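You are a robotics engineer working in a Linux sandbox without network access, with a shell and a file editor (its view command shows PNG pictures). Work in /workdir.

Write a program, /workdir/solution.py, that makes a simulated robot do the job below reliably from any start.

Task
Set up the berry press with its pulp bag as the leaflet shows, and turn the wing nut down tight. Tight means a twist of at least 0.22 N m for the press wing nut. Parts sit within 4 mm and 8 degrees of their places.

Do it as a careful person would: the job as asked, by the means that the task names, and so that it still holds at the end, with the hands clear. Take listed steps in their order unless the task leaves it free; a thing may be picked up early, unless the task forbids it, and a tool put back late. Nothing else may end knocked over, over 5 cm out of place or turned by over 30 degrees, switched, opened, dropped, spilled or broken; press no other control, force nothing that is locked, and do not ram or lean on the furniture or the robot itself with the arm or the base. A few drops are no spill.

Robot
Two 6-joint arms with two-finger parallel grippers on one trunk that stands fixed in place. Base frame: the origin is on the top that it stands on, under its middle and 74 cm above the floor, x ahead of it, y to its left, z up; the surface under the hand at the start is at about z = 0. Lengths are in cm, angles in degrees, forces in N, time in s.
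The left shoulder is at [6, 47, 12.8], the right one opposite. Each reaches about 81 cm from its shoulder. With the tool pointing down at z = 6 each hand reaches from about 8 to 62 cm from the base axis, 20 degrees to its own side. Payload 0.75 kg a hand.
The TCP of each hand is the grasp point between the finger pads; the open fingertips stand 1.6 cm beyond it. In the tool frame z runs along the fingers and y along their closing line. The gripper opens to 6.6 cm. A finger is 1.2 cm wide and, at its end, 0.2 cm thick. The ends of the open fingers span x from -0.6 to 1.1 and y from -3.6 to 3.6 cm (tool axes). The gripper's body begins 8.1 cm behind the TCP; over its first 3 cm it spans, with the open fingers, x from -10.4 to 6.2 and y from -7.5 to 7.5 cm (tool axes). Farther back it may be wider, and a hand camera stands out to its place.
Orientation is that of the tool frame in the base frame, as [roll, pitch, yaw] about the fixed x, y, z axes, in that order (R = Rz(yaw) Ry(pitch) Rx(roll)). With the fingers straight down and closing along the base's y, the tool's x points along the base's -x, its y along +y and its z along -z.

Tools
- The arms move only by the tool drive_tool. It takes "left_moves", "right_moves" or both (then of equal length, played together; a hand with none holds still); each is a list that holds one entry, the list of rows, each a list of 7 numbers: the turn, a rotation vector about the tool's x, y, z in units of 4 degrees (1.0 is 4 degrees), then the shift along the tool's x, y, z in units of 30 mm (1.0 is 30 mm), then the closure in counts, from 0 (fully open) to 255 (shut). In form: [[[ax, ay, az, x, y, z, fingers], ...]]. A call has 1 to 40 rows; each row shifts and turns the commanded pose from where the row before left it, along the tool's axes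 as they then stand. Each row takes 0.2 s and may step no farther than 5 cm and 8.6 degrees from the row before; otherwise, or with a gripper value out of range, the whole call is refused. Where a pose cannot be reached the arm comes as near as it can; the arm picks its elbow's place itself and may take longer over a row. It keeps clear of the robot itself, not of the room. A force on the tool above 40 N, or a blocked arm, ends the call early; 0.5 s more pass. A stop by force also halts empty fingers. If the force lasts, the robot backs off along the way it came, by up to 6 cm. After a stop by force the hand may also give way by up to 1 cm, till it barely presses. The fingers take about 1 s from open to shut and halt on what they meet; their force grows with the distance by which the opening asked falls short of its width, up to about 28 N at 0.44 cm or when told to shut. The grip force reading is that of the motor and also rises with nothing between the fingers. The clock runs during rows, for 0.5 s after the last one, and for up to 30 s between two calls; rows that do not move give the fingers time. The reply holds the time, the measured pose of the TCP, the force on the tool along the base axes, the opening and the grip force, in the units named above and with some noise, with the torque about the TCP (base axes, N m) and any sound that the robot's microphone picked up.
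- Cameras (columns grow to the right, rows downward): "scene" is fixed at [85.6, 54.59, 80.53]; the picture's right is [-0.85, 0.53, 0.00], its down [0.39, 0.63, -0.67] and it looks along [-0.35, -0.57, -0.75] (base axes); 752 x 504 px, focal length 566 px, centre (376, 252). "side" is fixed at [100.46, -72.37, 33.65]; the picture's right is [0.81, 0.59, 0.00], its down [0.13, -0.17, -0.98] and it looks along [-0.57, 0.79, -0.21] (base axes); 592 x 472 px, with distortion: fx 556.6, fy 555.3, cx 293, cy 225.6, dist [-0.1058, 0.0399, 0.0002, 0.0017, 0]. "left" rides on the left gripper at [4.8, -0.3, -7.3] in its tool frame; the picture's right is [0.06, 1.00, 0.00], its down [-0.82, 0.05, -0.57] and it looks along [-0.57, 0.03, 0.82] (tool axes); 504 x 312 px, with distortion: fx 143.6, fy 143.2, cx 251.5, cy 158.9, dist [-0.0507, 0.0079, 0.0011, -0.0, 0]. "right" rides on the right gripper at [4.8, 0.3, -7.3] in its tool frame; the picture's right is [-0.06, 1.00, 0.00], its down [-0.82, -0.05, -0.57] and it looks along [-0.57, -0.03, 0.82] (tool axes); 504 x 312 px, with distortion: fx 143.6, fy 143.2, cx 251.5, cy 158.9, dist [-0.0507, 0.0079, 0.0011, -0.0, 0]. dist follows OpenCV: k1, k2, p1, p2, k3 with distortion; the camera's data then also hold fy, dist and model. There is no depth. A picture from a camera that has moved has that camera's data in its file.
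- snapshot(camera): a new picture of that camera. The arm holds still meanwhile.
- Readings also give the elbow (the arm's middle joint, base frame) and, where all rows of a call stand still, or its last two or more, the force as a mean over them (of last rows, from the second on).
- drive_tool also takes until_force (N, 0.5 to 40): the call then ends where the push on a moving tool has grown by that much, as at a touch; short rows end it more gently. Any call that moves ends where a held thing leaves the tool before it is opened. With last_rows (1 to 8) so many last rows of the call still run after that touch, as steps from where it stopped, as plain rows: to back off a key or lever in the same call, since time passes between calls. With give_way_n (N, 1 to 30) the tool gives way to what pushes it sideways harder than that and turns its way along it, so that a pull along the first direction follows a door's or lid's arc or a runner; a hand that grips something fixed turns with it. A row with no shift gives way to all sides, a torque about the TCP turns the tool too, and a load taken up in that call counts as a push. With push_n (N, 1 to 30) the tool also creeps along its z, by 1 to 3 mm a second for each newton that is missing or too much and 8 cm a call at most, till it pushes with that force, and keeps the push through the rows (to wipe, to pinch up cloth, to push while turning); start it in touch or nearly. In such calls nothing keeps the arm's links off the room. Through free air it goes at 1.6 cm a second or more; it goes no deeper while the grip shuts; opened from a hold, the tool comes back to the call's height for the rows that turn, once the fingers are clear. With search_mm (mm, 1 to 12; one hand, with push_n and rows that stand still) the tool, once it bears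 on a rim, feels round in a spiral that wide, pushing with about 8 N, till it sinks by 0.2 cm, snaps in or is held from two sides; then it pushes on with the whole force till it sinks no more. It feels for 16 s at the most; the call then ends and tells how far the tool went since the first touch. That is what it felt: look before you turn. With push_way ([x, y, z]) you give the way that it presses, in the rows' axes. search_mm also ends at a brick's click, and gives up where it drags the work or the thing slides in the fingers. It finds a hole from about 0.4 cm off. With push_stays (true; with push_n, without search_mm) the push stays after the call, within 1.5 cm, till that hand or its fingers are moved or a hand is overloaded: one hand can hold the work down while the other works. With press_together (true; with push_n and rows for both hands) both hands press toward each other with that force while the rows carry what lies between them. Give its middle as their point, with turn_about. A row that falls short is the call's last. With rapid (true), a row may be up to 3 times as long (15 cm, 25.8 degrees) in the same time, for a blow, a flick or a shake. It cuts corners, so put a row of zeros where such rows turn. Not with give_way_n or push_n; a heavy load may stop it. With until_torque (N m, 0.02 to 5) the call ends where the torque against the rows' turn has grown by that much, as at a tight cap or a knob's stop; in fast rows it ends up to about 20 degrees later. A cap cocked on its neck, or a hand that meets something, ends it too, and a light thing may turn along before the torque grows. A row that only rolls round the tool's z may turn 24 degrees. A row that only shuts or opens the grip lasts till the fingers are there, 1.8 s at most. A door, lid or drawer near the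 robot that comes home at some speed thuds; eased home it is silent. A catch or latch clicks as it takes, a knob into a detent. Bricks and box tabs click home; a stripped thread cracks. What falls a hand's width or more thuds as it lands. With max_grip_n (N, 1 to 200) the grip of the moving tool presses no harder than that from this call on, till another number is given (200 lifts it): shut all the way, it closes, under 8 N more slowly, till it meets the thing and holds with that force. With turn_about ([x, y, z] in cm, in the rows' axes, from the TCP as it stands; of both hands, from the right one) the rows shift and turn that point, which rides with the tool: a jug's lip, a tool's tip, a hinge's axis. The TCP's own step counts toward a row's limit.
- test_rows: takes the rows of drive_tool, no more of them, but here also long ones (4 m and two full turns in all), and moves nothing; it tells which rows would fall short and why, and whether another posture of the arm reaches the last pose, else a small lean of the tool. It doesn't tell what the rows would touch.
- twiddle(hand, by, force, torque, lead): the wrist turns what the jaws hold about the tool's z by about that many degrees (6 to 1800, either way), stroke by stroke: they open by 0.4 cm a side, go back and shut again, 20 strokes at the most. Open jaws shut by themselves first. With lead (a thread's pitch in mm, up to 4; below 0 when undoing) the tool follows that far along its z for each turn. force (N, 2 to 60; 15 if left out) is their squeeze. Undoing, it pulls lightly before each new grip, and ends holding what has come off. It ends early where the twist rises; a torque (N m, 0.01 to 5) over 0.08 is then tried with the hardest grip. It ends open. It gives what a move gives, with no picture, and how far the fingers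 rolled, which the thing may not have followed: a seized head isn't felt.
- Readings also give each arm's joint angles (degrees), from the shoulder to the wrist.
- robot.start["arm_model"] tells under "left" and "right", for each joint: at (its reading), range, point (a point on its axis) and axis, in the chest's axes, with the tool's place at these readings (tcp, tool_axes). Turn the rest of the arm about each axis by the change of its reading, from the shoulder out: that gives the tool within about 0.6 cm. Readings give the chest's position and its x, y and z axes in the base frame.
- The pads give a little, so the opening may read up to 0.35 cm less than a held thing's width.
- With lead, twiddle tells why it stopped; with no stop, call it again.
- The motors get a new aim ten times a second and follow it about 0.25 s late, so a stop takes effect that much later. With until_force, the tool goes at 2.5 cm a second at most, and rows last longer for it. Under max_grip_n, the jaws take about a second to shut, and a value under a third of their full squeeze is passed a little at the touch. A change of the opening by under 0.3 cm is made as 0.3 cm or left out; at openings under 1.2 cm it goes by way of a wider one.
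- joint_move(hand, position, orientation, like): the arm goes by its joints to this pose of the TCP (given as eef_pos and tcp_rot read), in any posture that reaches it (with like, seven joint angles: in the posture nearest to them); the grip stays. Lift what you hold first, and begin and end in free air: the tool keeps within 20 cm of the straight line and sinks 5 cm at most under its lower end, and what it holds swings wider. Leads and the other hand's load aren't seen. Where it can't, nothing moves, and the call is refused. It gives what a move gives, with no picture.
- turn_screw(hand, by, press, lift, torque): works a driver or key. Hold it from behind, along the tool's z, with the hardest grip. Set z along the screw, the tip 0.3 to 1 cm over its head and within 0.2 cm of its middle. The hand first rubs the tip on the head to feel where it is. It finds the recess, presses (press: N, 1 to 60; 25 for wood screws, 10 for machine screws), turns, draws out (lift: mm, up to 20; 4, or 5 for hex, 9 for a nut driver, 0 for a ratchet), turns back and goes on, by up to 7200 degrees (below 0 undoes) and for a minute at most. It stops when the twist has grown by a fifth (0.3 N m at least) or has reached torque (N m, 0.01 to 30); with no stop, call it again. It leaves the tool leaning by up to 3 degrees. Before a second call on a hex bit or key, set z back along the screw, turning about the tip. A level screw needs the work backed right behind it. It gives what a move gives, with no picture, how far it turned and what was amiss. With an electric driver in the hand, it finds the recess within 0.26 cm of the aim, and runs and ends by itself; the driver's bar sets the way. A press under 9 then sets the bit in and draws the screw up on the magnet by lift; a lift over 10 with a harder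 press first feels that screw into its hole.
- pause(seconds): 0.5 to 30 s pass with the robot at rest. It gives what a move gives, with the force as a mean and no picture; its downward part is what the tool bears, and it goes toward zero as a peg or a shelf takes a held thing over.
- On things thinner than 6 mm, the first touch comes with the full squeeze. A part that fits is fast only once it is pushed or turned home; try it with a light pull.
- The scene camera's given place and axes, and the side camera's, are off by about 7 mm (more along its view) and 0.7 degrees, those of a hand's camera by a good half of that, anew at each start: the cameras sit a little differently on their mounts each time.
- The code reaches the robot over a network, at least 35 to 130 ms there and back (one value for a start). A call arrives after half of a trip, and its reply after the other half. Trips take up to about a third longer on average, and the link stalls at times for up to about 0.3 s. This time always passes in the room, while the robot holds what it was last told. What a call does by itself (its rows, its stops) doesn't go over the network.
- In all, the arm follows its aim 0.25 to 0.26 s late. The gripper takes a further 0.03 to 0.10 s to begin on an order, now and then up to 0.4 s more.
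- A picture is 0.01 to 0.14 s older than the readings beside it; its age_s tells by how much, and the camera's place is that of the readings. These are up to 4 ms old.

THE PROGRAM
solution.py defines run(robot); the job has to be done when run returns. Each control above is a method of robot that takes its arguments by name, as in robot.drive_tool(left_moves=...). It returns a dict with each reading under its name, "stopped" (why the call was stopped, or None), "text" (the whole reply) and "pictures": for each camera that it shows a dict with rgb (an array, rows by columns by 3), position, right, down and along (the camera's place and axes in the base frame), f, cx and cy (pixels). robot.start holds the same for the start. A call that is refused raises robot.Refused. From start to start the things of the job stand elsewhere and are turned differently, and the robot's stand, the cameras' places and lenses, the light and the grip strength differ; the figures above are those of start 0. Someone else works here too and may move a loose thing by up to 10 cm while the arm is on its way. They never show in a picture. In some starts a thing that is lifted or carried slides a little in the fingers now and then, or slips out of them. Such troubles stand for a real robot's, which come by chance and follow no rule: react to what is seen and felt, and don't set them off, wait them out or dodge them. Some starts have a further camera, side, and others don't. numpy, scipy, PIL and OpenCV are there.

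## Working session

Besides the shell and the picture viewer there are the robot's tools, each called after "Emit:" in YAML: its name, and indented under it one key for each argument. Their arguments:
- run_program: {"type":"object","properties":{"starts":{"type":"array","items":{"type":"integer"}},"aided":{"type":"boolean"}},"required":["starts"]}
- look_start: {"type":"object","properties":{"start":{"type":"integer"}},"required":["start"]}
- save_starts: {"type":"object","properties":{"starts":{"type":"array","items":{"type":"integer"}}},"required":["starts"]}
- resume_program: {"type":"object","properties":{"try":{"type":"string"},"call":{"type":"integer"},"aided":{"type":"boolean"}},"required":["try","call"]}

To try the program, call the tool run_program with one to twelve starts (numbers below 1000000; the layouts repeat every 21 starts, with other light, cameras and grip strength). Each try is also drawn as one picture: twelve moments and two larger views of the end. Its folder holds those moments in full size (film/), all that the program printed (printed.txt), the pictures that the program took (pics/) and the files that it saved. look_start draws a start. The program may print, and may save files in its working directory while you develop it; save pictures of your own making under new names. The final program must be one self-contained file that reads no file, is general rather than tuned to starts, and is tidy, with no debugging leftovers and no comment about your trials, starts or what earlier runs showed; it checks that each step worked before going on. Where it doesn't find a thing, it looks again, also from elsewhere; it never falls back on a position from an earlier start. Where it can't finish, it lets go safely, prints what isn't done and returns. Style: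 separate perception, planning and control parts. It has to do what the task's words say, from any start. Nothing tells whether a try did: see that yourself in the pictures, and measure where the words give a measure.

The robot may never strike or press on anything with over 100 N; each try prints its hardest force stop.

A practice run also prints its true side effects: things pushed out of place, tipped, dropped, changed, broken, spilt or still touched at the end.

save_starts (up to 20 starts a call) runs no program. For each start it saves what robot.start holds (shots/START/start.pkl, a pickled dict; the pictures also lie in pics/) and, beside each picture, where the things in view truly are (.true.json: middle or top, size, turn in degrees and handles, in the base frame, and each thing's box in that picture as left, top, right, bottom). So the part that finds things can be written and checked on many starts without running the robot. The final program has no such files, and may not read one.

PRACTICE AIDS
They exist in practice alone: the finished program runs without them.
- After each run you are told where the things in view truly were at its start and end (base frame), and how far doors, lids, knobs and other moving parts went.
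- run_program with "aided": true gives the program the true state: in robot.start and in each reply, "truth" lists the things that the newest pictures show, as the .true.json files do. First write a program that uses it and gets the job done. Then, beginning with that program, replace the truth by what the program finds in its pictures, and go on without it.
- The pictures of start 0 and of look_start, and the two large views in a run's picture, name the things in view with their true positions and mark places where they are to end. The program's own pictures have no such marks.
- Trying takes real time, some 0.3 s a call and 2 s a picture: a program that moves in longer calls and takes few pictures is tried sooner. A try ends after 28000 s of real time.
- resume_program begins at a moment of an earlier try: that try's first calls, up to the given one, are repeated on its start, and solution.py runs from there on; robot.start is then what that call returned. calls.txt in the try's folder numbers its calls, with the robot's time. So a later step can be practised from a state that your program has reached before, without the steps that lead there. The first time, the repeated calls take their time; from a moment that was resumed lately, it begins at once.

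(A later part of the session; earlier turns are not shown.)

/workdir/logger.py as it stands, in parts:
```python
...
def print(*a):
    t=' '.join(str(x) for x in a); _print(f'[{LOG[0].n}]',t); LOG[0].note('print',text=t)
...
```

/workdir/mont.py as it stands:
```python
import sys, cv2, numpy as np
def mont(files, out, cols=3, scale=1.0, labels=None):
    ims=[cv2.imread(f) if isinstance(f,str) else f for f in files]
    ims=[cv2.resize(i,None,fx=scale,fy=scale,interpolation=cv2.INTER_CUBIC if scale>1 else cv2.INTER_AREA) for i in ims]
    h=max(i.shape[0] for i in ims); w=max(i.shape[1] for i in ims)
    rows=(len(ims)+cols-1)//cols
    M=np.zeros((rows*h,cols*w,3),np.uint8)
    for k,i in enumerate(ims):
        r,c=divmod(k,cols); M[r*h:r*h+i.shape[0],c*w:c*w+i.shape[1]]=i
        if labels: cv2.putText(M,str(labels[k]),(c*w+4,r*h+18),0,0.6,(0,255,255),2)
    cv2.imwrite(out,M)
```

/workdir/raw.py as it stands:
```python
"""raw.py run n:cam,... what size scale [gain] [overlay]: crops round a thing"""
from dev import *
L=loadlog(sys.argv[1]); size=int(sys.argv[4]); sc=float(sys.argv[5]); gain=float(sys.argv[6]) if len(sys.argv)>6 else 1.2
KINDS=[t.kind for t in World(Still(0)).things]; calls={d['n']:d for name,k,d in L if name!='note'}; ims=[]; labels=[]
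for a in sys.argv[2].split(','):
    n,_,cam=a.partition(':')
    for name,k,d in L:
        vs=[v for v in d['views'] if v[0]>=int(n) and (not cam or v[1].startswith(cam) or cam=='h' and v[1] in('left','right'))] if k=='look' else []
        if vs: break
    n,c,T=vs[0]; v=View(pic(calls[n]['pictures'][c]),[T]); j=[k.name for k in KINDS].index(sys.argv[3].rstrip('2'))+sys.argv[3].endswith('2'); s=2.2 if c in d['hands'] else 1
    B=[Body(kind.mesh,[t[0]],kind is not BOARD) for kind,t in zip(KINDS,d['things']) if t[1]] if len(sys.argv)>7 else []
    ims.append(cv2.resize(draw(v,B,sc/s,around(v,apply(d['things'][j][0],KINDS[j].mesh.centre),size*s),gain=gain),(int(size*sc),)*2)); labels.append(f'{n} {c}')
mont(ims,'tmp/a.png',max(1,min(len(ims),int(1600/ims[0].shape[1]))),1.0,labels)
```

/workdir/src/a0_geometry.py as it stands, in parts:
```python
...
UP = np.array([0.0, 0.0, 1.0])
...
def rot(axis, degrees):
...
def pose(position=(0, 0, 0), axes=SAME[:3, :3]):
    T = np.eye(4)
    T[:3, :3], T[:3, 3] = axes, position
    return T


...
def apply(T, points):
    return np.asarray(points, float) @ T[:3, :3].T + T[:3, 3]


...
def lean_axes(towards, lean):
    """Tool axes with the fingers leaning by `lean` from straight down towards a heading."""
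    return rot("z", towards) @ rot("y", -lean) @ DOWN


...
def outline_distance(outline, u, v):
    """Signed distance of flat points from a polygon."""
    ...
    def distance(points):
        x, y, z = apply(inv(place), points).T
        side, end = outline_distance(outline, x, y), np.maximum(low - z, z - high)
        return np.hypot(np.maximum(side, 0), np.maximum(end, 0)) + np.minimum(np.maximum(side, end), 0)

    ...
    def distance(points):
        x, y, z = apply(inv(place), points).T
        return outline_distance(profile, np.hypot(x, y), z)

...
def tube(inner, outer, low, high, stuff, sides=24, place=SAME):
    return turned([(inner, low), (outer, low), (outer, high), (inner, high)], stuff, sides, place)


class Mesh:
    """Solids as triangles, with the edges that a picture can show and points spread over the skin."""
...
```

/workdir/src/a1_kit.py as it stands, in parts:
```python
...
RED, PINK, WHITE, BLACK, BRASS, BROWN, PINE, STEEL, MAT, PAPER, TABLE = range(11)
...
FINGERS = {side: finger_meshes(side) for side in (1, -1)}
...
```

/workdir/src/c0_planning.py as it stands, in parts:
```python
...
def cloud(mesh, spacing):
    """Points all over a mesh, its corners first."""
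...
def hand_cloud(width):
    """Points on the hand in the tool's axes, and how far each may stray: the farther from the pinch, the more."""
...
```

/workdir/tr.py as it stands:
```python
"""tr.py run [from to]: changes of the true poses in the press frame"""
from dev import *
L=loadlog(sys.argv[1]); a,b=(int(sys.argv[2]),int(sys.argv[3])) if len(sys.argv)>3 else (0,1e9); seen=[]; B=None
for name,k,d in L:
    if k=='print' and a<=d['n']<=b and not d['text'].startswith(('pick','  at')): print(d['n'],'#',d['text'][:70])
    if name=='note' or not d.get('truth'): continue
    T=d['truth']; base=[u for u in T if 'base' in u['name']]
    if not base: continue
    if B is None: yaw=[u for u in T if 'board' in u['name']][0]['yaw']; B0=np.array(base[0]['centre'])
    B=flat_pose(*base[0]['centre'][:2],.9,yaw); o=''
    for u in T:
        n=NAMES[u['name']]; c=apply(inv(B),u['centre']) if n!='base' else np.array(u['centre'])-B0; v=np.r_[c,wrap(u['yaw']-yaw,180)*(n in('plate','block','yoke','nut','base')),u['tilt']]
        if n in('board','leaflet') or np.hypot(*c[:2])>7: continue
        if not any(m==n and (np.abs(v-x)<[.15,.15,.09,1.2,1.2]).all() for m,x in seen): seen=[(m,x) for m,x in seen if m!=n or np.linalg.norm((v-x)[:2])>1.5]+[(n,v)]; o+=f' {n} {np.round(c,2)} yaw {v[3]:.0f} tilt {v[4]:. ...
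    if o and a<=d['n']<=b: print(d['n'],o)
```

Emit:
run_program:
  starts: [6,8,1]
  aided: true

```text
start 6: the program ran to its end; ended at 712 s after 700 calls; force stops 0; side effects: none; picture: runs/027_start6/film.png
truly, at the start (base frame, cm): berry press base middle [43.3, -4.3, 9.3], turned 83.0 degrees; drain grate middle [60.4, -5.7, 2.2], turned 151.0 degrees; berry pulp bag middle [51.2, -34.2, 2.9], turned -83.0 degrees; slatted press drum middle [37.1, -24.6, 4.4], turned 83.0 degrees; half-round press plate middle [38.4, 13.5, 2.5], turned 83.0 degrees; press block middle [44.7, 22.0, 1.9], turned 85.0 degrees; half-round press plate middle [48.5, 12.2, 2.5], turned -97.0 degrees; press block middle [34.8, 26.7, 1.9], turned -163.0 degrees; press yoke middle [61.7, 20.9, 2.2], turned 19.0 degrees; thrust ring middle [53.6, 25.6, 1.4], turned -158.0 degrees; press wing nut middle [64.1, 6.9, 2.3], turned -122.0 degrees; leaflet middle [21.6, -1.4, 14.2], turned 83.0 degrees; project board middle [37.8, -3.5, 0.5], turned 83.0 degrees
truly, at the end (base frame, cm): berry press base middle [43.3, -4.3, 9.3], turned 83.0 degrees; berry pulp bag middle [43.0, -4.4, 6.3], turned 31.0 degrees; slatted press drum middle [43.3, -4.2, 7.2], turned 21.0 degrees; half-round press plate middle [40.7, -4.0, 9.9], turned 83.0 degrees; press block middle [43.5, -2.2, 11.9], turned 84.0 degrees; half-round press plate middle [45.8, -4.6, 9.9], turned -97.0 degrees; press block middle [43.1, -6.4, 11.9], turned -97.0 degrees; press yoke middle [43.4, -4.2, 13.6], turned -96.0 degrees; thrust ring middle [43.2, -4.2, 15.4], turned -108.0 degrees; press wing nut middle [64.1, 6.9, 2.3], turned -122.0 degrees; project board middle [37.8,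 -3.5, 0.5], turned 83.0 degrees; leaflet middle [21.6, -1.4, 14.2], turned 83.0 degrees
[668] Setback: the nut is out of reach
[672] Setback: the nut is out of reach
[676] Setback: the nut is out of reach
[680] Setback: the nut is out of reach
[684] Setback: the nut is out of reach
[688] Setback: the nut is out of reach
[692] Setback: the nut is out of reach
[696] Setback: the nut is out of reach
[700] END False ['nut']

start 8: the program ran to its end; ended at 1251 s after 1123 calls; force stops 0; side effects: none; picture: runs/027_start8/film.png
truly, at the start (base frame, cm): berry press base middle [40.7, -3.1, 9.3], turned 85.0 degrees; drain grate middle [53.2, -15.6, 2.2], turned 85.0 degrees; berry pulp bag middle [50.9, -37.1, 2.9], turned -64.0 degrees; slatted press drum middle [35.5, -23.7, 4.4], turned 85.0 degrees; half-round press plate middle [39.3, 15.8, 2.5], turned 14.0 degrees; press block middle [40.8, 23.2, 1.9], turned 87.0 degrees; half-round press plate middle [63.0, 21.2, 2.5], turned 81.0 degrees; press block middle [32.0, 28.1, 1.9], turned -95.0 degrees; press yoke middle [59.7, 10.0, 2.2], turned 59.0 degrees; thrust ring middle [59.0, -4.0, 1.4], turned -119.0 degrees; press wing nut middle [54.6, 29.1, 2.3], turned -31.0 degrees; leaflet middle [18.9, -1.3, 14.2], turned 85.0 degrees; project board middle [35.2, -2.6, 0.5], turned 85.0 degrees
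truly, at the end (base frame, cm): berry press base middle [40.7, -3.1, 9.3], turned 85.0 degrees; berry pulp bag middle [40.5, -3.2, 6.3], turned -100.0 degrees; slatted press drum middle [40.7, -3.1, 7.2], turned 35.0 degrees; half-round press plate middle [38.1, -2.8, 9.9], turned 85.0 degrees; press block middle [40.5, -5.1, 11.9], turned 84.0 degrees; half-round press plate middle [43.3, -3.3, 9.9], turned -95.0 degrees; press block middle [40.9, -0.9, 11.9], turned 85.0 degrees; press yoke middle [40.7, -3.1, 13.6], turned 84.0 degrees; thrust ring middle [40.7, -3.0, 15.4], turned -30.0 degrees; press wing nut middle [40.7, -3.1, 17.3], turned -140.0 degrees; project board middle [35.2, -2.6, 0.5], turned 85.0 degrees; leaflet middle [18.9, -1.3, 14.2], turned 85.0 degrees
[634] Setback: the right hand is blocked
[1123] END True []

start 1: the program ran to its end; ended at 1902 s after 1794 calls; force stops 0; side effects: none; picture: runs/027_start1/film.png
truly, at the start (base frame, cm): berry press base middle [51.0, 1.3, 9.3], turned 97.0 degrees; drain grate middle [62.5, -12.2, 2.2], turned 100.0 degrees; berry pulp bag middle [63.2, -32.5, 2.7], turned -7.0 degrees; slatted press drum middle [50.0, -20.0, 4.4], turned 97.0 degrees; half-round press plate middle [41.9, 17.3, 2.5], turned 97.0 degrees; press block middle [45.8, 27.1, 1.9], turned 99.0 degrees; half-round press plate middle [64.8, 21.4, 2.5], turned -29.0 degrees; press block middle [46.4, 36.5, 1.7], turned 4.0 degrees; press yoke middle [59.5, 32.5, 2.2], turned -145.0 degrees; thrust ring middle [53.4, 15.1, 1.4], turned -121.0 degrees; press wing nut middle [36.2, 32.6, 2.3], turned 107.0 degrees; leaflet middle [29.2, -1.3, 14.2], turned 97.0 degrees; project board middle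 [45.5, 0.6, 0.5], turned 97.0 degrees
truly, at the end (base frame, cm): berry press base middle [51.0, 1.4, 9.3], turned 97.0 degrees; berry pulp bag middle [50.8, 1.4, 6.3], turned 30.0 degrees; slatted press drum middle [50.7, 1.6, 7.2], turned 42.0 degrees; half-round press plate middle [48.1, 1.2, 9.9], turned 96.0 degrees; press block middle [50.7, 3.5, 11.9], turned 96.0 degrees; half-round press plate middle [53.4, 1.7, 9.9], turned -84.0 degrees; press block middle [51.1, -0.7, 11.9], turned 96.0 degrees; press yoke middle [50.9, 1.5, 13.6], turned -85.0 degrees; thrust ring middle [50.9, 1.4, 15.4], turned -70.0 degrees; press wing nut middle [51.0, 1.4, 18.2], turned -33.0 degrees; leaflet middle [29.3, -1.3, 14.2], turned 97.0 degrees; project board middle [45.5, 0.7, 0.5], turned 97.0 degrees
[228] Setback: the bag isn't where it was
[236]   found bag [-34.86  -8.27   1.84] tilt 10 moved 0.6
[775] Setback: the right hand is blocked
[1038] Setback: the plate doesn't go down
[1415] Setback: the yoke isn't where it was
[1423]   found yoke [28.82 -2.14  1.3 ] tilt 0 moved 9.5
[1641] Setback: the left hand is blocked
[1664] Setback: the left hand is blocked
[1684] Setback: the left hand is blocked
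[1705] Setback: the left hand is blocked
[1725] Setback: the left hand is blocked
[1745] Setback: the left hand is blocked
[1766] Setback: the left hand is blocked
[1786] Setback: the left hand is blocked
[1794] END False []
```

```bash
cd /workdir && export OMP_NUM_THREADS=1 OPENBLAS_NUM_THREADS=1 && python tl.py 027_start8 | grep -v -e survey -e release -e lower -e place | tr '\n' ';' | cut -c1-1800; echo; python tl.py 027_start8 600 636 | cut -c1-170
```

```text
23 # pick grate right cost 0.6 skew 0 seats True lean 54;103 # pick bag right cost 1.3 skew 0 seats True lean 34;181 # pick drum right cost 0.9 skew 0 seats True lean 45;254 # pick plate left cost 1.5 skew 0 seats True lean 18;318 # pick plate left cost 6.1 skew -48 seats True lean 45;376 # pick block left cost 1.4 skew 0 seats True lean 27;437 # pick block left cost 2.6 skew 0 seats True lean 36;497 # pick yoke left cost 1.5 skew 0 seats True lean 27;564 # pick ring right cost 0.7 skew 0 seats True lean 45;634 # Setback: the right hand is blocked;634 # recover;679 # pick ring right cost 0.2 skew 0 seats True lean 18;734 # pick nut left cost 0.4 skew 0 seats True lean 27;793 # tighten;808 # stroke 0.0 z 15.92;832 # stroke 0.06 z 15.87;848 # stroke 0.02 z 15.78;865 # stroke 0.04 z 15.7;881 # stroke 0.03 z 15.61;898 # stroke 0.05 z 15.53;915 # stroke 0.02 z 15.46;933 # stroke 0.03 z 15.36;949 # stroke 0.05 z 15.27;966 # stroke 0.04 z 15.19;984 # stroke 0.03 z 15.1;1032 # stroke 0.07 z 15.02;1079 # stroke 0.07 z 14.94;1117 # stroke 0.48 z 14.92;1123 # END True [];

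600 r [40.66 -2.79 18.41] lag [-0.01  0.03  0.2 ] F [-2 -2 -7] w 3.05
601 r [40.69 -2.85 18.29] lag [ 0.01 -0.03  0.09] F [-6 -4 -5] w 3.05
602 r [40.7  -2.77 18.37] lag [0.02 0.04 0.33] F [4 2 2] w 3.05
603 r [40.66 -2.81 18.09] lag [-0.02  0.    0.3 ] F [5 2 3] w 3.05
604 r [40.7  -2.81 17.73] lag [0.02 0.01 0.18] F [1 0 4] w 3.05
605 r [40.73 -2.78 17.29] lag [ 0.06  0.04 -0.  ] F [-1 -1  3] w 3.05
606 r [40.51 -2.68 17.06] lag [-0.15  0.13  0.46] F [4 1 8] w 3.05
607 r [40.51 -2.67 17.06] lag [-0.16  0.14  0.71] F [ 1 -1  9] w 3.05
608 r [40.51 -2.67 17.05] lag [-0.16  0.14  0.7 ] F [6 3 8] w 3.05
611 LOOK ['right', 'scene', 'side']  ring 0.34 [40.6  -2.58 17.08] tilt 0.9 err [ -0.2    0.61  -0.32   0.   -11.07]
612 r [40.83 -2.88 17.65] lag [ 0.15 -0.04  0.08] F [-3 -2 -6] w 3.05
613 r [40.83 -2.89 17.65] lag [ 0.15 -0.05  0.08] F [ 6  5 -1] w 3.05
614 r [40.77 -2.93 17.61] lag [ 0.09 -0.09  0.03] F [14  8  1] w 3.05
615 r [40.65 -2.92 17.48] lag [-0.02 -0.08 -0.1 ] F [ 5  3 -2] w 3.05
616 r [40.7  -2.83 17.52] lag [ 0.02  0.   -0.06] F [11  6 -2] w 3.05
617 r [40.68 -2.86 17.24] lag [-0.   -0.02 -0.02] F [11  8  2] w 3.05
618 r [40.64 -2.87 17.23] lag [-0.05 -0.03  0.21] F [-3 -3  0] w 3.05
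619 r [40.62 -2.68 17.07] lag [-0.07  0.15  0.31] F [2 1 4] w 3.05
620 r [40.59 -2.65 17.04] lag [-0.09  0.18  0.52] F [0 2 5] w 3.05
621 r [40.49 -2.61 16.83] lag [-0.19  0.21  0.48] F [3 3 5] w 3.05
622 r [40.47 -2.57 16.63] lag [-0.2   0.25  0.52] F [1 3 5] w 3.05
623 r [40.42 -2.54 16.44] lag [-0.25  0.28  0.52] F [2 5 6] w 3.04
624 r [40.43 -2.53 16.39] lag [-0.25  0.29  0.66] F [-4  2  3] w 3.04
625 r [40.41 -2.55 16.34] lag [-0.27  0.28  0.66] F [4 5 5] w 3.04
628 LOOK ['right', 'scene', 'side']  ring 0.4 [40.37 -2.4  16.42] tilt 4.6 err [-0.32  0.66 -0.28  0.   -7.44]
629 r [40.39 -2.52 16.83] lag [-0.37  0.34 -0.1 ] F [ 0  3 -7] w 3.04
630 r [40.4  -2.52 16.86] lag [-0.38  0.33 -0.06] F [ 4  6 -5] w 3.04
631 r [40.4  -2.52 16.87] lag [-0.38  0.33 -0.06] F [-2  4 -6] w 3.04
632 r [40.4  -2.52 16.87] lag [-0.38  0.33 -0.06] F [ 8 11 -2] w 3.04
633 r [40.42 -2.55 16.88] lag [-0.35  0.3  -0.05] F [14 13  0] w 3.04
634 r [40.43 -2.55 16.86] lag [ 0.    0.01 -0.01] F [-4 -1 -3] w 3.04
634 # Setback: the right hand is blocked
634 # recover
635 r [40.52 -2.62 19.27] lag [ 0.1  -0.06  0.07] F [-2 -1 -6] w 3.04
```

```bash
cd /workdir && export OMP_NUM_THREADS=1 OPENBLAS_NUM_THREADS=1 && python tl.py 027_start1 | grep -v -e survey -e release -e lower -e place | tr '\n' ';' | cut -c1-1800; echo; python tl.py 027_start1 1620 1643 M | cut -c1-170
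```

```text
23 # pick grate right cost 6.2 skew 0 seats False lean 36;92 # pick grate right cost 2.3 skew 0 seats True lean 45;223 # pick bag right cost 1.4 skew 0 seats True lean 34;228 # Setback: the bag isn't where it was;228 # recover;236 #   found bag [-34.86  -8.27   1.84] tilt 10 moved 0.6;236 # pick bag right cost 1.3 skew 0 seats True lean 34;304 # pick drum right cost 1.3 skew 0 seats True lean 45;386 # pick plate left cost 2.3 skew 0 seats True lean 27;464 # pick plate left cost 2.7 skew 0 seats True lean 45;524 # pick block left cost 1.5 skew 0 seats True lean 36;596 # pick block right cost 4.7 skew 16 seats True lean 36;775 # Setback: the right hand is blocked;775 # recover;816 # pick plate left cost 3.5 skew 0 seats True lean 27;1038 # Setback: the plate doesn't go down;1038 # recover;1086 # pick plate left cost 1.8 skew 0 seats True lean 27;1284 # pick block right cost 1.7 skew 0 seats True lean 36;1348 # pick block left cost 2.2 skew 0 seats True lean 36;1410 # pick yoke left cost 1.6 skew 0 seats True lean 36;1415 # Setback: the yoke isn't where it was;1415 # recover;1423 #   found yoke [28.82 -2.14  1.3 ] tilt 0 moved 9.5;1423 # pick yoke left cost 1.5 skew 0 seats True lean 36;1488 # pick ring left cost 0.5 skew 0 seats True lean 36;1546 # pick nut left cost 0.5 skew 0 seats True lean 36;1606 # tighten;1632 # stroke 0.2 z 15.89;1641 # Setback: the left hand is blocked;1641 # recover;1649 # tighten;1664 # Setback: the left hand is blocked;1664 # recover;1672 # tighten;1684 # Setback: the left hand is blocked;1684 # recover;1692 # tighten;1705 # Setback: the left hand is blocked;1705 # recover;1713 # tighten;1725 # Setback: the left hand is blocked;1725 # recover;1733 # tighten;1745 # Setback: the left hand is blocked;1745 # recover;1753 # tighten;1766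 # Setback: t

1620 l [51.46  0.38 18.29] lag [-0.24 -0.22  0.2 ] F [ 5 -8  8] w 4.27 M [-0.12, 0.34, 0.2] [-0.33  0.51 -0.18]
1621 l [51.49  0.35 18.32] lag [-0.21 -0.25  0.23] F [-7  6  4] w 4.32 M [-0.49, 0.25, 0.2] [-0.37  0.43 -0.12]
1622 l [51.56  0.26 18.35] lag [-0.15 -0.34  0.26] F [ 0 -2  6] w 4.32 M [-0.56, 0.15, 0.19] [-0.5   0.2  -0.19]
1623 l [51.49  0.38 18.39] lag [-0.22 -0.23  0.3 ] F [ 2 -5  7] w 4.34 M [-0.46, 0.44, 0.2] [-0.32  0.47  0.01]
1624 l [51.49  0.39 18.43] lag [-0.21 -0.22  0.34] F [-8  6  3] w 4.37 M [-0.71, 0.22, 0.15] [-0.24  0.26 -0.05]
1625 l [51.51  0.4  18.45] lag [-0.19 -0.2   0.37] F [-1 -3  7] w 4.34 M [-0.35, 0.24, 0.25] [-0.24  0.23 -0.19]
1626 l [52.15  0.93 17.95] lag [ 0.45  0.33 -0.13] F [ 12 -12   7] w 4.22 M [0.06, 0.2, 0.14] [-0.08 -0.07  0.25]
1627 l [52.11  1.08 18.12] lag [0.41 0.48 0.04] F [ 2 -1 -2] w 4.2 M [-0.22, 0.07, 0.17] [ 0.23 -0.07  0.39]
1628 l [51.82  0.97 18.32] lag [0.11 0.37 0.23] F [-7  9 -6] w 4.2 M [-0.04, -0.15, -0.08] [ 0.62 -0.04 -0.12]
1629 l [51.9   0.87 21.26] lag [ 0.2   0.27 -0.03] F [-14  14  -8] w 4.2 M [-0.03, -0.16, -0.11] [ 0.51 -0.13  0.03]
1632 LOOK ['left', 'scene', 'side'] 
1632 # stroke 0.2 z 15.89
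1633 l [52.    0.69 21.4 ] lag [0.27 0.18 0.16] F [-3  1  2] w 4.2 M [0.2, 0.01, -0.09] [ 0.4  -0.31 -0.08]
1634 l [51.85  0.78 20.64] lag [ 0.12  0.21 -0.6 ] F [ 3 -3  1] w 4.2 M [-0.02, -0.15, -0.03] [0.73 0.71 0.27]
1635 l [51.88  0.67 21.06] lag [ 0.15  0.11 -0.17] F [ 0  1 -6] w 4.2 M [0.01, 0.01, 0.04] [0.32 0.4  0.22]
1636 l [51.84  0.62 20.63] lag [0.11 0.05 2.6 ] F [ 7 -6 12] w 4.18 M [0.25, 0.15, 0.11] [-1.71 -1.57  0.08]
1637 l [51.91  0.55 20.66] lag [ 0.18 -0.02  2.63] F [ 3 -3 19] w 4.15 M [0.37, 0.21, 0.06] [-1.97 -2.06 -0.07]
1638 l [51.91  0.58 20.65] lag [0.19 0.01 2.62] F [ 2  0 21] w 4.1 M [0.28, 0.06, -0.11] [-2.07 -2.08  0.09]
1639 l [51.92  0.57 20.64] lag [0.2  0.   2.61] F [-15  14  16] w 4.08 M [0.17, -0.1, -0.07] [-1.91 -1.94  0.16]
1640 l [51.93  0.57 20.63] lag [0.2 0.  2.6] F [-11  13  19] w 4.08 M [0.04, 0.03, 0.07] [-1.94 -1.84  0.17]
1641 l [51.94  0.53 20.68] lag [ 0.01 -0.04  0.05] F [-2  0  0] w 4.15 M [-0.02, 0.01, 0.14] [-0.09 -0.02 -0.03]
1641 # Setback: the left hand is blocked
1641 # recover
1642 l [51.94  0.53 20.69] lag [ 0.01 -0.04  0.06] F [-1  0 -1] w 4.15 M [-0.04, -0.05, 0.16] [-0.09 -0.02 -0.03]
1643 l [51.09  1.47 24.43] lag [ 0.13 -0.06 -0.26] F [ 0  0 -6] w 4.2 M [-0.04, -0.14, 0.03] [ 0.42  0.23 -0.03]
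```

```bash
cd /workdir && export OMP_NUM_THREADS=1 OPENBLAS_NUM_THREADS=1 && python tl.py 027_start1 1595 1700 nut | grep LOOK | cut -c1-170; python tl.py 027_start1 1606 1620 | cut -c1-100; python tr.py 027_start1 1590 1700; python raw.py 027_start1 1608:h,1608:sc,1608:si,1630:h,1630:sc,1630:si nut 70 7 1.3 o
```

```text
1595 LOOK ['left', 'scene', 'side']  nut 0.63 [51.23  1.07 16.87] tilt 0.4 err [ 0.33 -0.44 -0.04 -0.61  0.41]
1600 LOOK ['left', 'scene', 'side']  nut 0.7 [51.23  1.09 16.83] tilt 0.5 err [ 0.34 -0.42 -0.08 -0.43  0.5 ]
1606 LOOK ['scene', 'side', 'left', 'right']  nut 0.68 [51.23  1.08 16.82] tilt 0.5 err [ 0.34 -0.43 -0.09 -0.44  0.5 ]
1611 LOOK ['left', 'scene', 'side']  nut 0.68 [51.23  1.08 16.81] tilt 0.6 err [ 0.33 -0.43 -0.1  -0.47  0.56]
1632 LOOK ['left', 'scene', 'side']  nut 0.63 [51.25  1.05 16.76] tilt 0.1 err [ 0.35 -0.45 -0.05 -0.72  0.15]
1649 LOOK ['scene', 'side', 'left', 'right']  nut 0.67 [51.24  1.05 16.75] tilt 0.0 err [ 0.34 -0.45 -0.06  2.09  0.04]
1654 LOOK ['left', 'scene', 'side']  nut 0.66 [51.25  1.06 16.76] tilt 0.2 err [ 0.36 -0.44 -0.05  0.52  0.23]
1672 LOOK ['scene', 'side', 'left', 'right']  nut 0.66 [51.25  1.06 16.75] tilt 0.2 err [ 0.35 -0.44 -0.06  4.46  0.23]
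1677 LOOK ['left', 'scene', 'side']  nut 0.56 [51.24  1.07 16.75] tilt 0.5 err [ 0.35 -0.44 -0.06  4.16  0.54]
1692 LOOK ['scene', 'side', 'left', 'right']  nut 0.5 [51.24  1.07 16.75] tilt 0.5 err [ 0.35 -0.44 -0.06 17.12  0.51]
1697 LOOK ['left', 'scene', 'side']  nut 0.44 [51.24  1.07 16.75] tilt 0.6 err [ 0.35 -0.44 -0.06 17.08  0.56]
1606 LOOK ['scene', 'side', 'left', 'right'] 
1606 # tighten
1607 l [42.39 32.38 26.27] lag [-0.06 -0.09  0.18] F [ 2 -2  1] w 4.2
1608 l [51.9   0.74 21.58] lag [0.17 0.14 0.3 ] F [-14  16  -7] w 4.2
1611 LOOK ['left', 'scene', 'side'] 
1612 l [51.95  0.66 21.62] lag [0.24 0.06 0.34] F [-15  16  -7] w 4.2
1613 l [51.64  0.52 20.95] lag [-0.06 -0.08 -0.33] F [-4  5 -2] w 4.2
1614 l [51.71  0.66 21.17] lag [ 0.    0.05 -0.12] F [ 1 -1 -2] w 4.2
1615 l [51.81  0.58 17.92] lag [ 0.1  -0.02 -0.16] F [ 17 -16   5] w 4.2
1616 l [51.86  0.64 18.  ] lag [ 0.15  0.04 -0.08] F [ 16 -17   3] w 4.2
1617 l [51.67  0.55 17.93] lag [-0.03 -0.05 -0.15] F [ 16 -16   4] w 4.2
1618 l [51.5   0.56 17.88] lag [-0.2  -0.04 -0.2 ] F [ 3 -4  0] w 4.25
1619 l [51.38  0.47 18.2 ] lag [-0.33 -0.14  0.12] F [ 10 -12   4] w 4.27
1620 l [51.46  0.38 18.29] lag [-0.24 -0.22  0.2 ] F [ 5 -8  8] w 4.27Traceback (most recent call last):
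  File "/workdir/tr.py", line 12, in <module>
    n=NAMES[u['name']]; c=apply(inv(B),u['centre']) if n!='base' else np.array(u['centre'])-B0; v=np.r_[c,wrap(u['yaw']-yaw,180)*(n in('plate','block','yoke','nut','base')),u['tilt']]
      ~~~~~^^^^^^^^^^^
KeyError: 'rusty impeller'
```

View /workdir/tmp/a.png

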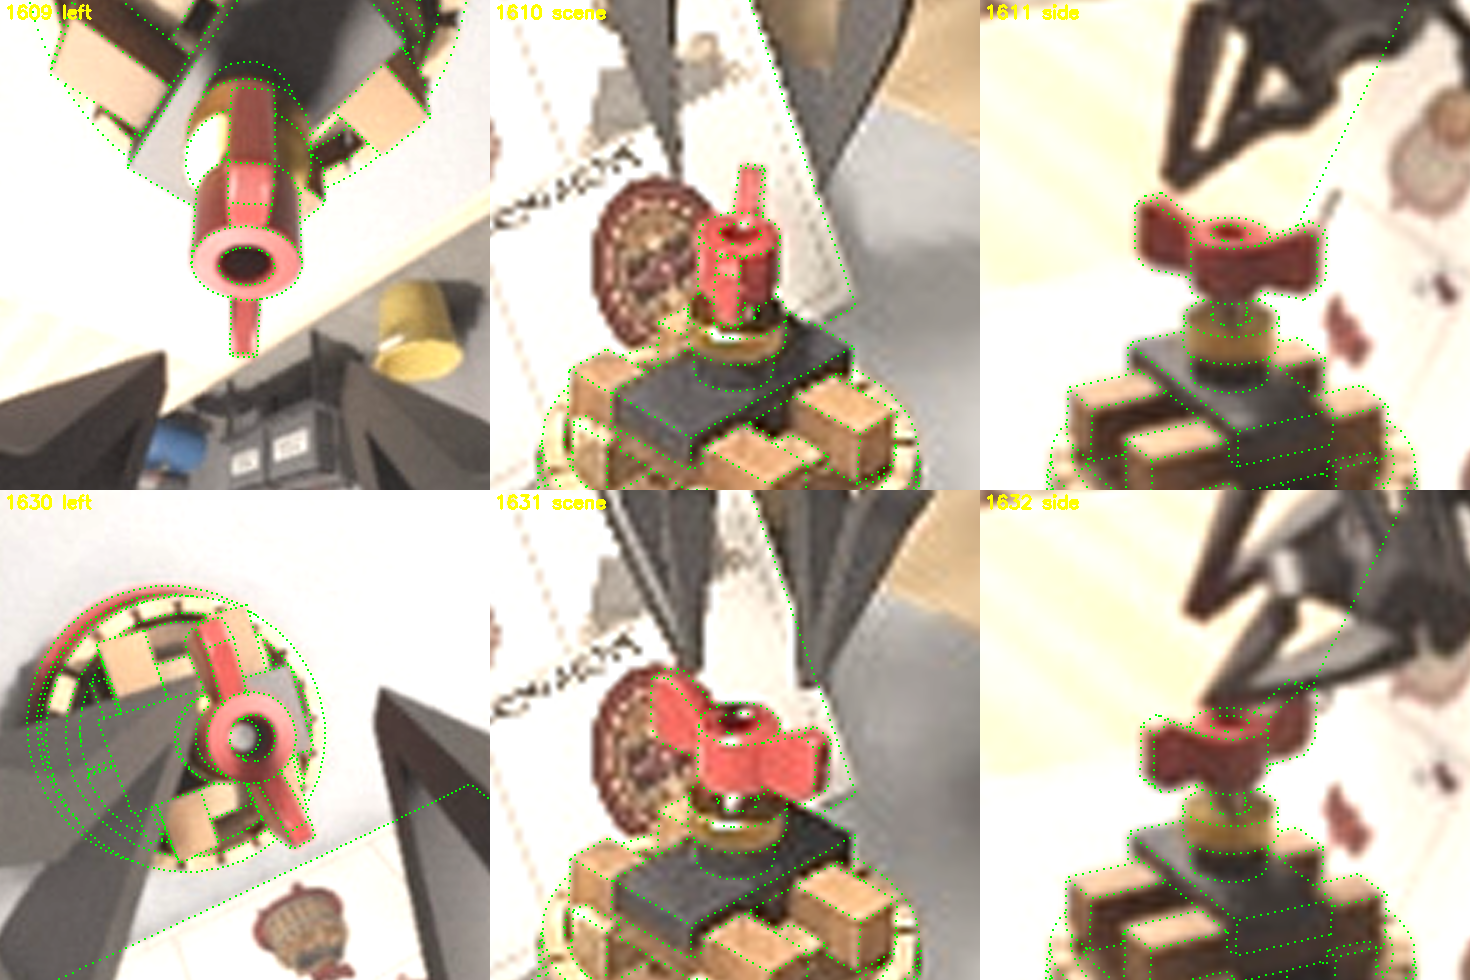

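```bash
cd /workdir && export OMP_NUM_THREADS=1 OPENBLAS_NUM_THREADS=1 && sed -i "s/^NAMES={\(.*\)}$/import collections; NAMES=collections.defaultdict(str,{\1})/" dev.py exlib.py && sed -i "s/if n in('board','leaflet')/if n in('board','leaflet','')/" tr.py && cat > tmp/q.py <<'E'
import sys; sys.path.insert(0,'.')
from dev import *
hub=Mesh(tube(0,1.28,0,1.98,RED),tube(0,1.58,-1,0,RED),tube(0,4.2,-3,-2.2,RED)); wing=[(1.1, 0.3), (2.85, 0.3), (3.27, 0.72), (3.27, 2.55), (2.65, 2.78), (1.1, 1.85)]
def fingers(o): return [cloud(FINGERS[s][0],.2)+(0,s*o/2,0) for s in(1,-1)]
for lean in (20,32):
  for o in (4.2,4.7):
    for d,h in ((0,2.2),(.5,1.8),(.9,1.5),(.5,2.1),(.9,1.8)):
        cl=[];eng=[];vert=[]
        for roll in range(-90,91,15):
            T=pose((0,0,h),lean_axes(0,lean)@rot('z',roll))@pose((-.2,0,-d)); F=[apply(T,f) for f in fingers(o)]; P=apply(T,hand_cloud(o)[0])
            cl.append(min(hub.distance(P-b*T[:3,2]).min() for b in(0,1,2))); vert.append(min(hub.distance(P+b*UP).min() for b in(0,1,2)))
            eng.append([-outline_distance(wing,np.hypot(f[:,0],f[:,1]),f[:,2]).min() for f in F])
        eng=np.array(eng); print(lean,o,d,h,'clear axial %.2f vertical %.2f'%(min(cl),min(vert)),'engage best %.2f worst %.2f'%(eng.max(1).min(),eng.min()))
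E
python tmp/q.py; python tr.py 027_start1 590 1300 | cut -c1-200
```

```text
20 4.2 0 2.2 clear axial -0.05 vertical -0.05 engage best 0.98 worst 0.81
20 4.2 0.5 1.8 clear axial 0.10 vertical 0.10 engage best 0.98 worst 0.91
20 4.2 0.9 1.5 clear axial 0.26 vertical 0.26 engage best 0.95 worst 0.86
20 4.2 0.5 2.1 clear axial 0.33 vertical 0.33 engage best 0.99 worst 0.74
20 4.2 0.9 1.8 clear axial 0.47 vertical 0.47 engage best 1.00 worst 0.60
20 4.7 0 2.2 clear axial 0.16 vertical 0.16 engage best 0.86 worst 0.62
20 4.7 0.5 1.8 clear axial 0.32 vertical 0.32 engage best 0.83 worst 0.75
20 4.7 0.9 1.5 clear axial 0.46 vertical 0.46 engage best 0.81 worst 0.75
20 4.7 0.5 2.1 clear axial 0.41 vertical 0.41 engage best 0.91 worst 0.68
20 4.7 0.9 1.8 clear axial 0.56 vertical 0.56 engage best 0.87 worst 0.65
32 4.2 0 2.2 clear axial -0.38 vertical -0.38 engage best 0.99 worst 0.63
32 4.2 0.5 1.8 clear axial -0.28 vertical -0.28 engage best 0.88 worst 0.58
32 4.2 0.9 1.5 clear axial -0.09 vertical -0.09 engage best 0.80 worst 0.44
32 4.2 0.5 2.1 clear axial -0.11 vertical -0.11 engage best 0.99 worst 0.32
32 4.2 0.9 1.8 clear axial 0.00 vertical 0.00 engage best 0.91 worst 0.18
32 4.7 0 2.2 clear axial -0.34 vertical -0.34 engage best 0.85 worst 0.46
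32 4.7 0.5 1.8 clear axial -0.09 vertical -0.09 engage best 0.73 worst 0.57
32 4.7 0.9 1.5 clear axial 0.12 vertical 0.12 engage best 0.60 worst 0.43
32 4.7 0.5 2.1 clear axial -0.09 vertical -0.09 engage best 0.85 worst 0.31
32 4.7 0.9 1.8 clear axial 0.12 vertical 0.12 engage best 0.72 worst 0.17
592 # survey
609  drum [ 0.3  -0.04  6.3 ] yaw -0 tilt 0; plate [-0.29  2.55  9.  ] yaw 9 tilt 0; plate [ 0.97 -2.74  9.  ] yaw 13 tilt 0; block [ 2.53  0.09 11.  ] yaw 14 tilt 1;
611  block [ 2.43  0.1  15.5 ] yaw 14 tilt 0;
613 # place block right cost 4.7 skew 16 seats True lean 36
621  block [-1.92 -0.07 15.  ] yaw -1 tilt 1;
623 # lower block
625  block [-2.11  0.06 14.7 ] yaw 0 tilt 2;
648  block [-1.93 -0.17 11.6 ] yaw 0 tilt 1;
678  block [-2.06 -0.35 11.6 ] yaw 3 tilt 0;
693  block [-1.91  0.03 11.6 ] yaw 4 tilt 0;
707  block [-2.22 -0.03 11.5 ] yaw 4 tilt 2;
724  block [-2.02 -0.05 11.6 ] yaw 2 tilt 1;
735  block [-2.12 -0.04 11.6 ] yaw -1 tilt 0;
749  block [-2.37 -0.41 11.6 ] yaw -1 tilt 1;
763  block [-2.02 -0.05 11.6 ] yaw 0 tilt 1;
775 # Setback: the right hand is blocked
775 # recover
777  block [-2.22 -0.03 17.2 ] yaw 0 tilt 0;
779 # place block right cost 2.6 skew 0 seats False lean 36
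784 # lower block
805 # release block
812 # survey
835  plate [-0.18  2.64 13.1 ] yaw 9 tilt 1;
837 # place plate left cost 3.5 skew 0 seats True lean 27
839  plate [-0.04  2.93 13.4 ] yaw -1 tilt 0;
841 # lower plate
845  plate [ 0.03  2.72 12.7 ] yaw -1 tilt 1;
846  plate [ 0.02  2.62 12.8 ] yaw -1 tilt 1;
869  plate [ 0.01  2.52 10.  ] yaw 0 tilt 1;
881  drum [0.22 0.17 6.3 ] yaw -0 tilt 0; plate [-0.04  2.93  9.9 ] yaw 6 tilt 1; plate [ 0.79 -2.62  9.  ] yaw 12 tilt 0;
896  plate [-0.07  2.73 10.  ] yaw 6 tilt 0;
912  plate [ 0.07  3.01 10.  ] yaw 5 tilt 0; plate [ 0.71 -2.4   9.  ] yaw 11 tilt 1;
932  plate [-0.14  2.94 10.1 ] yaw 6 tilt 1; plate [ 0.71 -2.4   9.1 ] yaw 11 tilt 1;
951  plate [ 0.06  2.91 10.1 ] yaw 5 tilt 1; plate [ 0.7 -2.5  9. ] yaw 11 tilt 1;
953  plate [ 0.7 -2.5  9.1] yaw 11 tilt 1;
970  plate [ 0.06  2.91 10.  ] yaw 6 tilt 0; plate [ 0.71 -2.4   9.  ] yaw 11 tilt 1;
981  plate [-0.08  2.63 10.  ] yaw 6 tilt 0;
1000  plate [ 0.07  3.01 10.  ] yaw 5 tilt 1; plate [ 0.51 -2.38  9.  ] yaw 10 tilt 1;
1018  plate [-0.17  2.74 10.  ] yaw 6 tilt 1;
1036  plate [-0.09  2.53 10.3 ] yaw 5 tilt 1;
1038 # Setback: the plate doesn't go down
1038 # recover
1040  plate [ 0.01  2.52 14.9 ] yaw 5 tilt 1;
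1042 # place plate left cost 3.3 skew 0 seats False lean 34
1047 # lower plate
1075 # release plate
1082 # survey
1103 # place plate left cost 1.8 skew 0 seats True lean 27
1105  plate [-0.08  2.63 13.6 ] yaw -1 tilt 3;
1107 # lower plate
1111  plate [ 0.02  2.62 12.9 ] yaw -1 tilt 0;
1142  plate [ 0.02  2.62 10.  ] yaw -1 tilt 0;
1161  plate [-0.06  2.83 10.  ] yaw 5 tilt 1;
1202  plate [ 0.07  3.01 10.  ] yaw 5 tilt 0;
1219  plate [-0.07  2.73 10.  ] yaw 6 tilt 0;
1238  plate [ 0.06  2.91 10.  ] yaw 5 tilt 0;
1270  base [0.  0.2 0. ] yaw 0 tilt 0; plate [0.24 2.79 9.1 ] yaw -1 tilt 1; plate [ 0.08 -2.63  9.  ] yaw -1 tilt 0;
1272 # release plate
1275  plate [0.35 2.88 9.  ] yaw -2 tilt 0; plate [ 0.1  -2.43  9.  ] yaw 0 tilt 0;
1280 # survey
```

```bash
cd /workdir && export OMP_NUM_THREADS=1 OPENBLAS_NUM_THREADS=1 && python tl.py 027_start8 560 612 ring | grep LOOK | cut -c1-150; python tl.py 027_start8 566 582 | grep -v LOOK | cut -c1-100; python raw.py 027_start8 568:h,574:h,581:h,581:si,586:h,586:sc,586:si,609:h ring 50 7.5 1.3 o
```

```text
564 LOOK ['scene', 'side', 'left', 'right']  ring 0.75 [59.15 -3.66  0.91] tilt 0.3 err [0.14 0.34 0.01 0.   0.35]
569 LOOK ['right', 'scene', 'side']  ring 0.38 [59.14 -3.66  0.91] tilt 0.3 err [0.14 0.34 0.01 0.   0.35]
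573 LOOK ['right']  ring 0.22 [59.14 -3.66  0.91] tilt 0.3
576 LOOK ['right']  ring 0.16 [59.14 -3.66  0.91] tilt 0.3
580 LOOK ['right', 'scene', 'side']  ring 0.45 [59.16 -3.44  4.31] tilt 2.6 err [0.16 0.33 0.01 0.   2.55]
584 LOOK ['right', 'scene', 'side']  ring 0.39 [40.84 -2.76 18.58] tilt 23.4 err [-0.    0.54 -0.76  0.   20.41]
588 LOOK ['right', 'scene', 'side']  ring 0.42 [40.68 -2.98 19.43] tilt 7.9 err [ -0.29   0.56  -0.27   0.   -13.06]
596 LOOK ['right', 'scene', 'side']  ring 0.3 [40.62 -2.78 18.45] tilt 0.8 err [ -0.28   0.51  -0.35   0.   -12.18]
611 LOOK ['right', 'scene', 'side']  ring 0.34 [40.6  -2.58 17.08] tilt 0.9 err [ -0.2    0.61  -0.32   0.   -11.07]
566 r [58.31 -6.67  5.24] lag [ 0.12 -0.03  0.27] F [-15  -8   2] w 4.96
570 r [58.75 -5.15  3.53] lag [ 0.05 -0.13  0.3 ] F [-16 -10   2] w 4.96
571 r [58.87 -5.09  3.39] lag [ 0.15 -0.07  0.16] F [-14  -9   3] w 4.96
572 r [58.85 -5.05  3.39] lag [ 0.13 -0.04  0.16] F [-6 -3  1] w 4.96
574 r [59.09 -3.67  1.94] lag [-0.05  0.    0.12] F [-17 -11   2] w 4.96
575 r [59.17 -3.58  1.99] lag [0.04 0.09 0.18] F [-12  -6   3] w 3.05
577 r [59.1  -3.58  4.28] lag [-0.03  0.09 -0.13] F [ 6  3 -6] w 3.05
580 # place ring right cost 0.7 skew 0 seats True lean 45
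581 r [40.79 -2.82 19.27] lag [0.13 0.02 0.05] F [16 11  2] w 3.05
```

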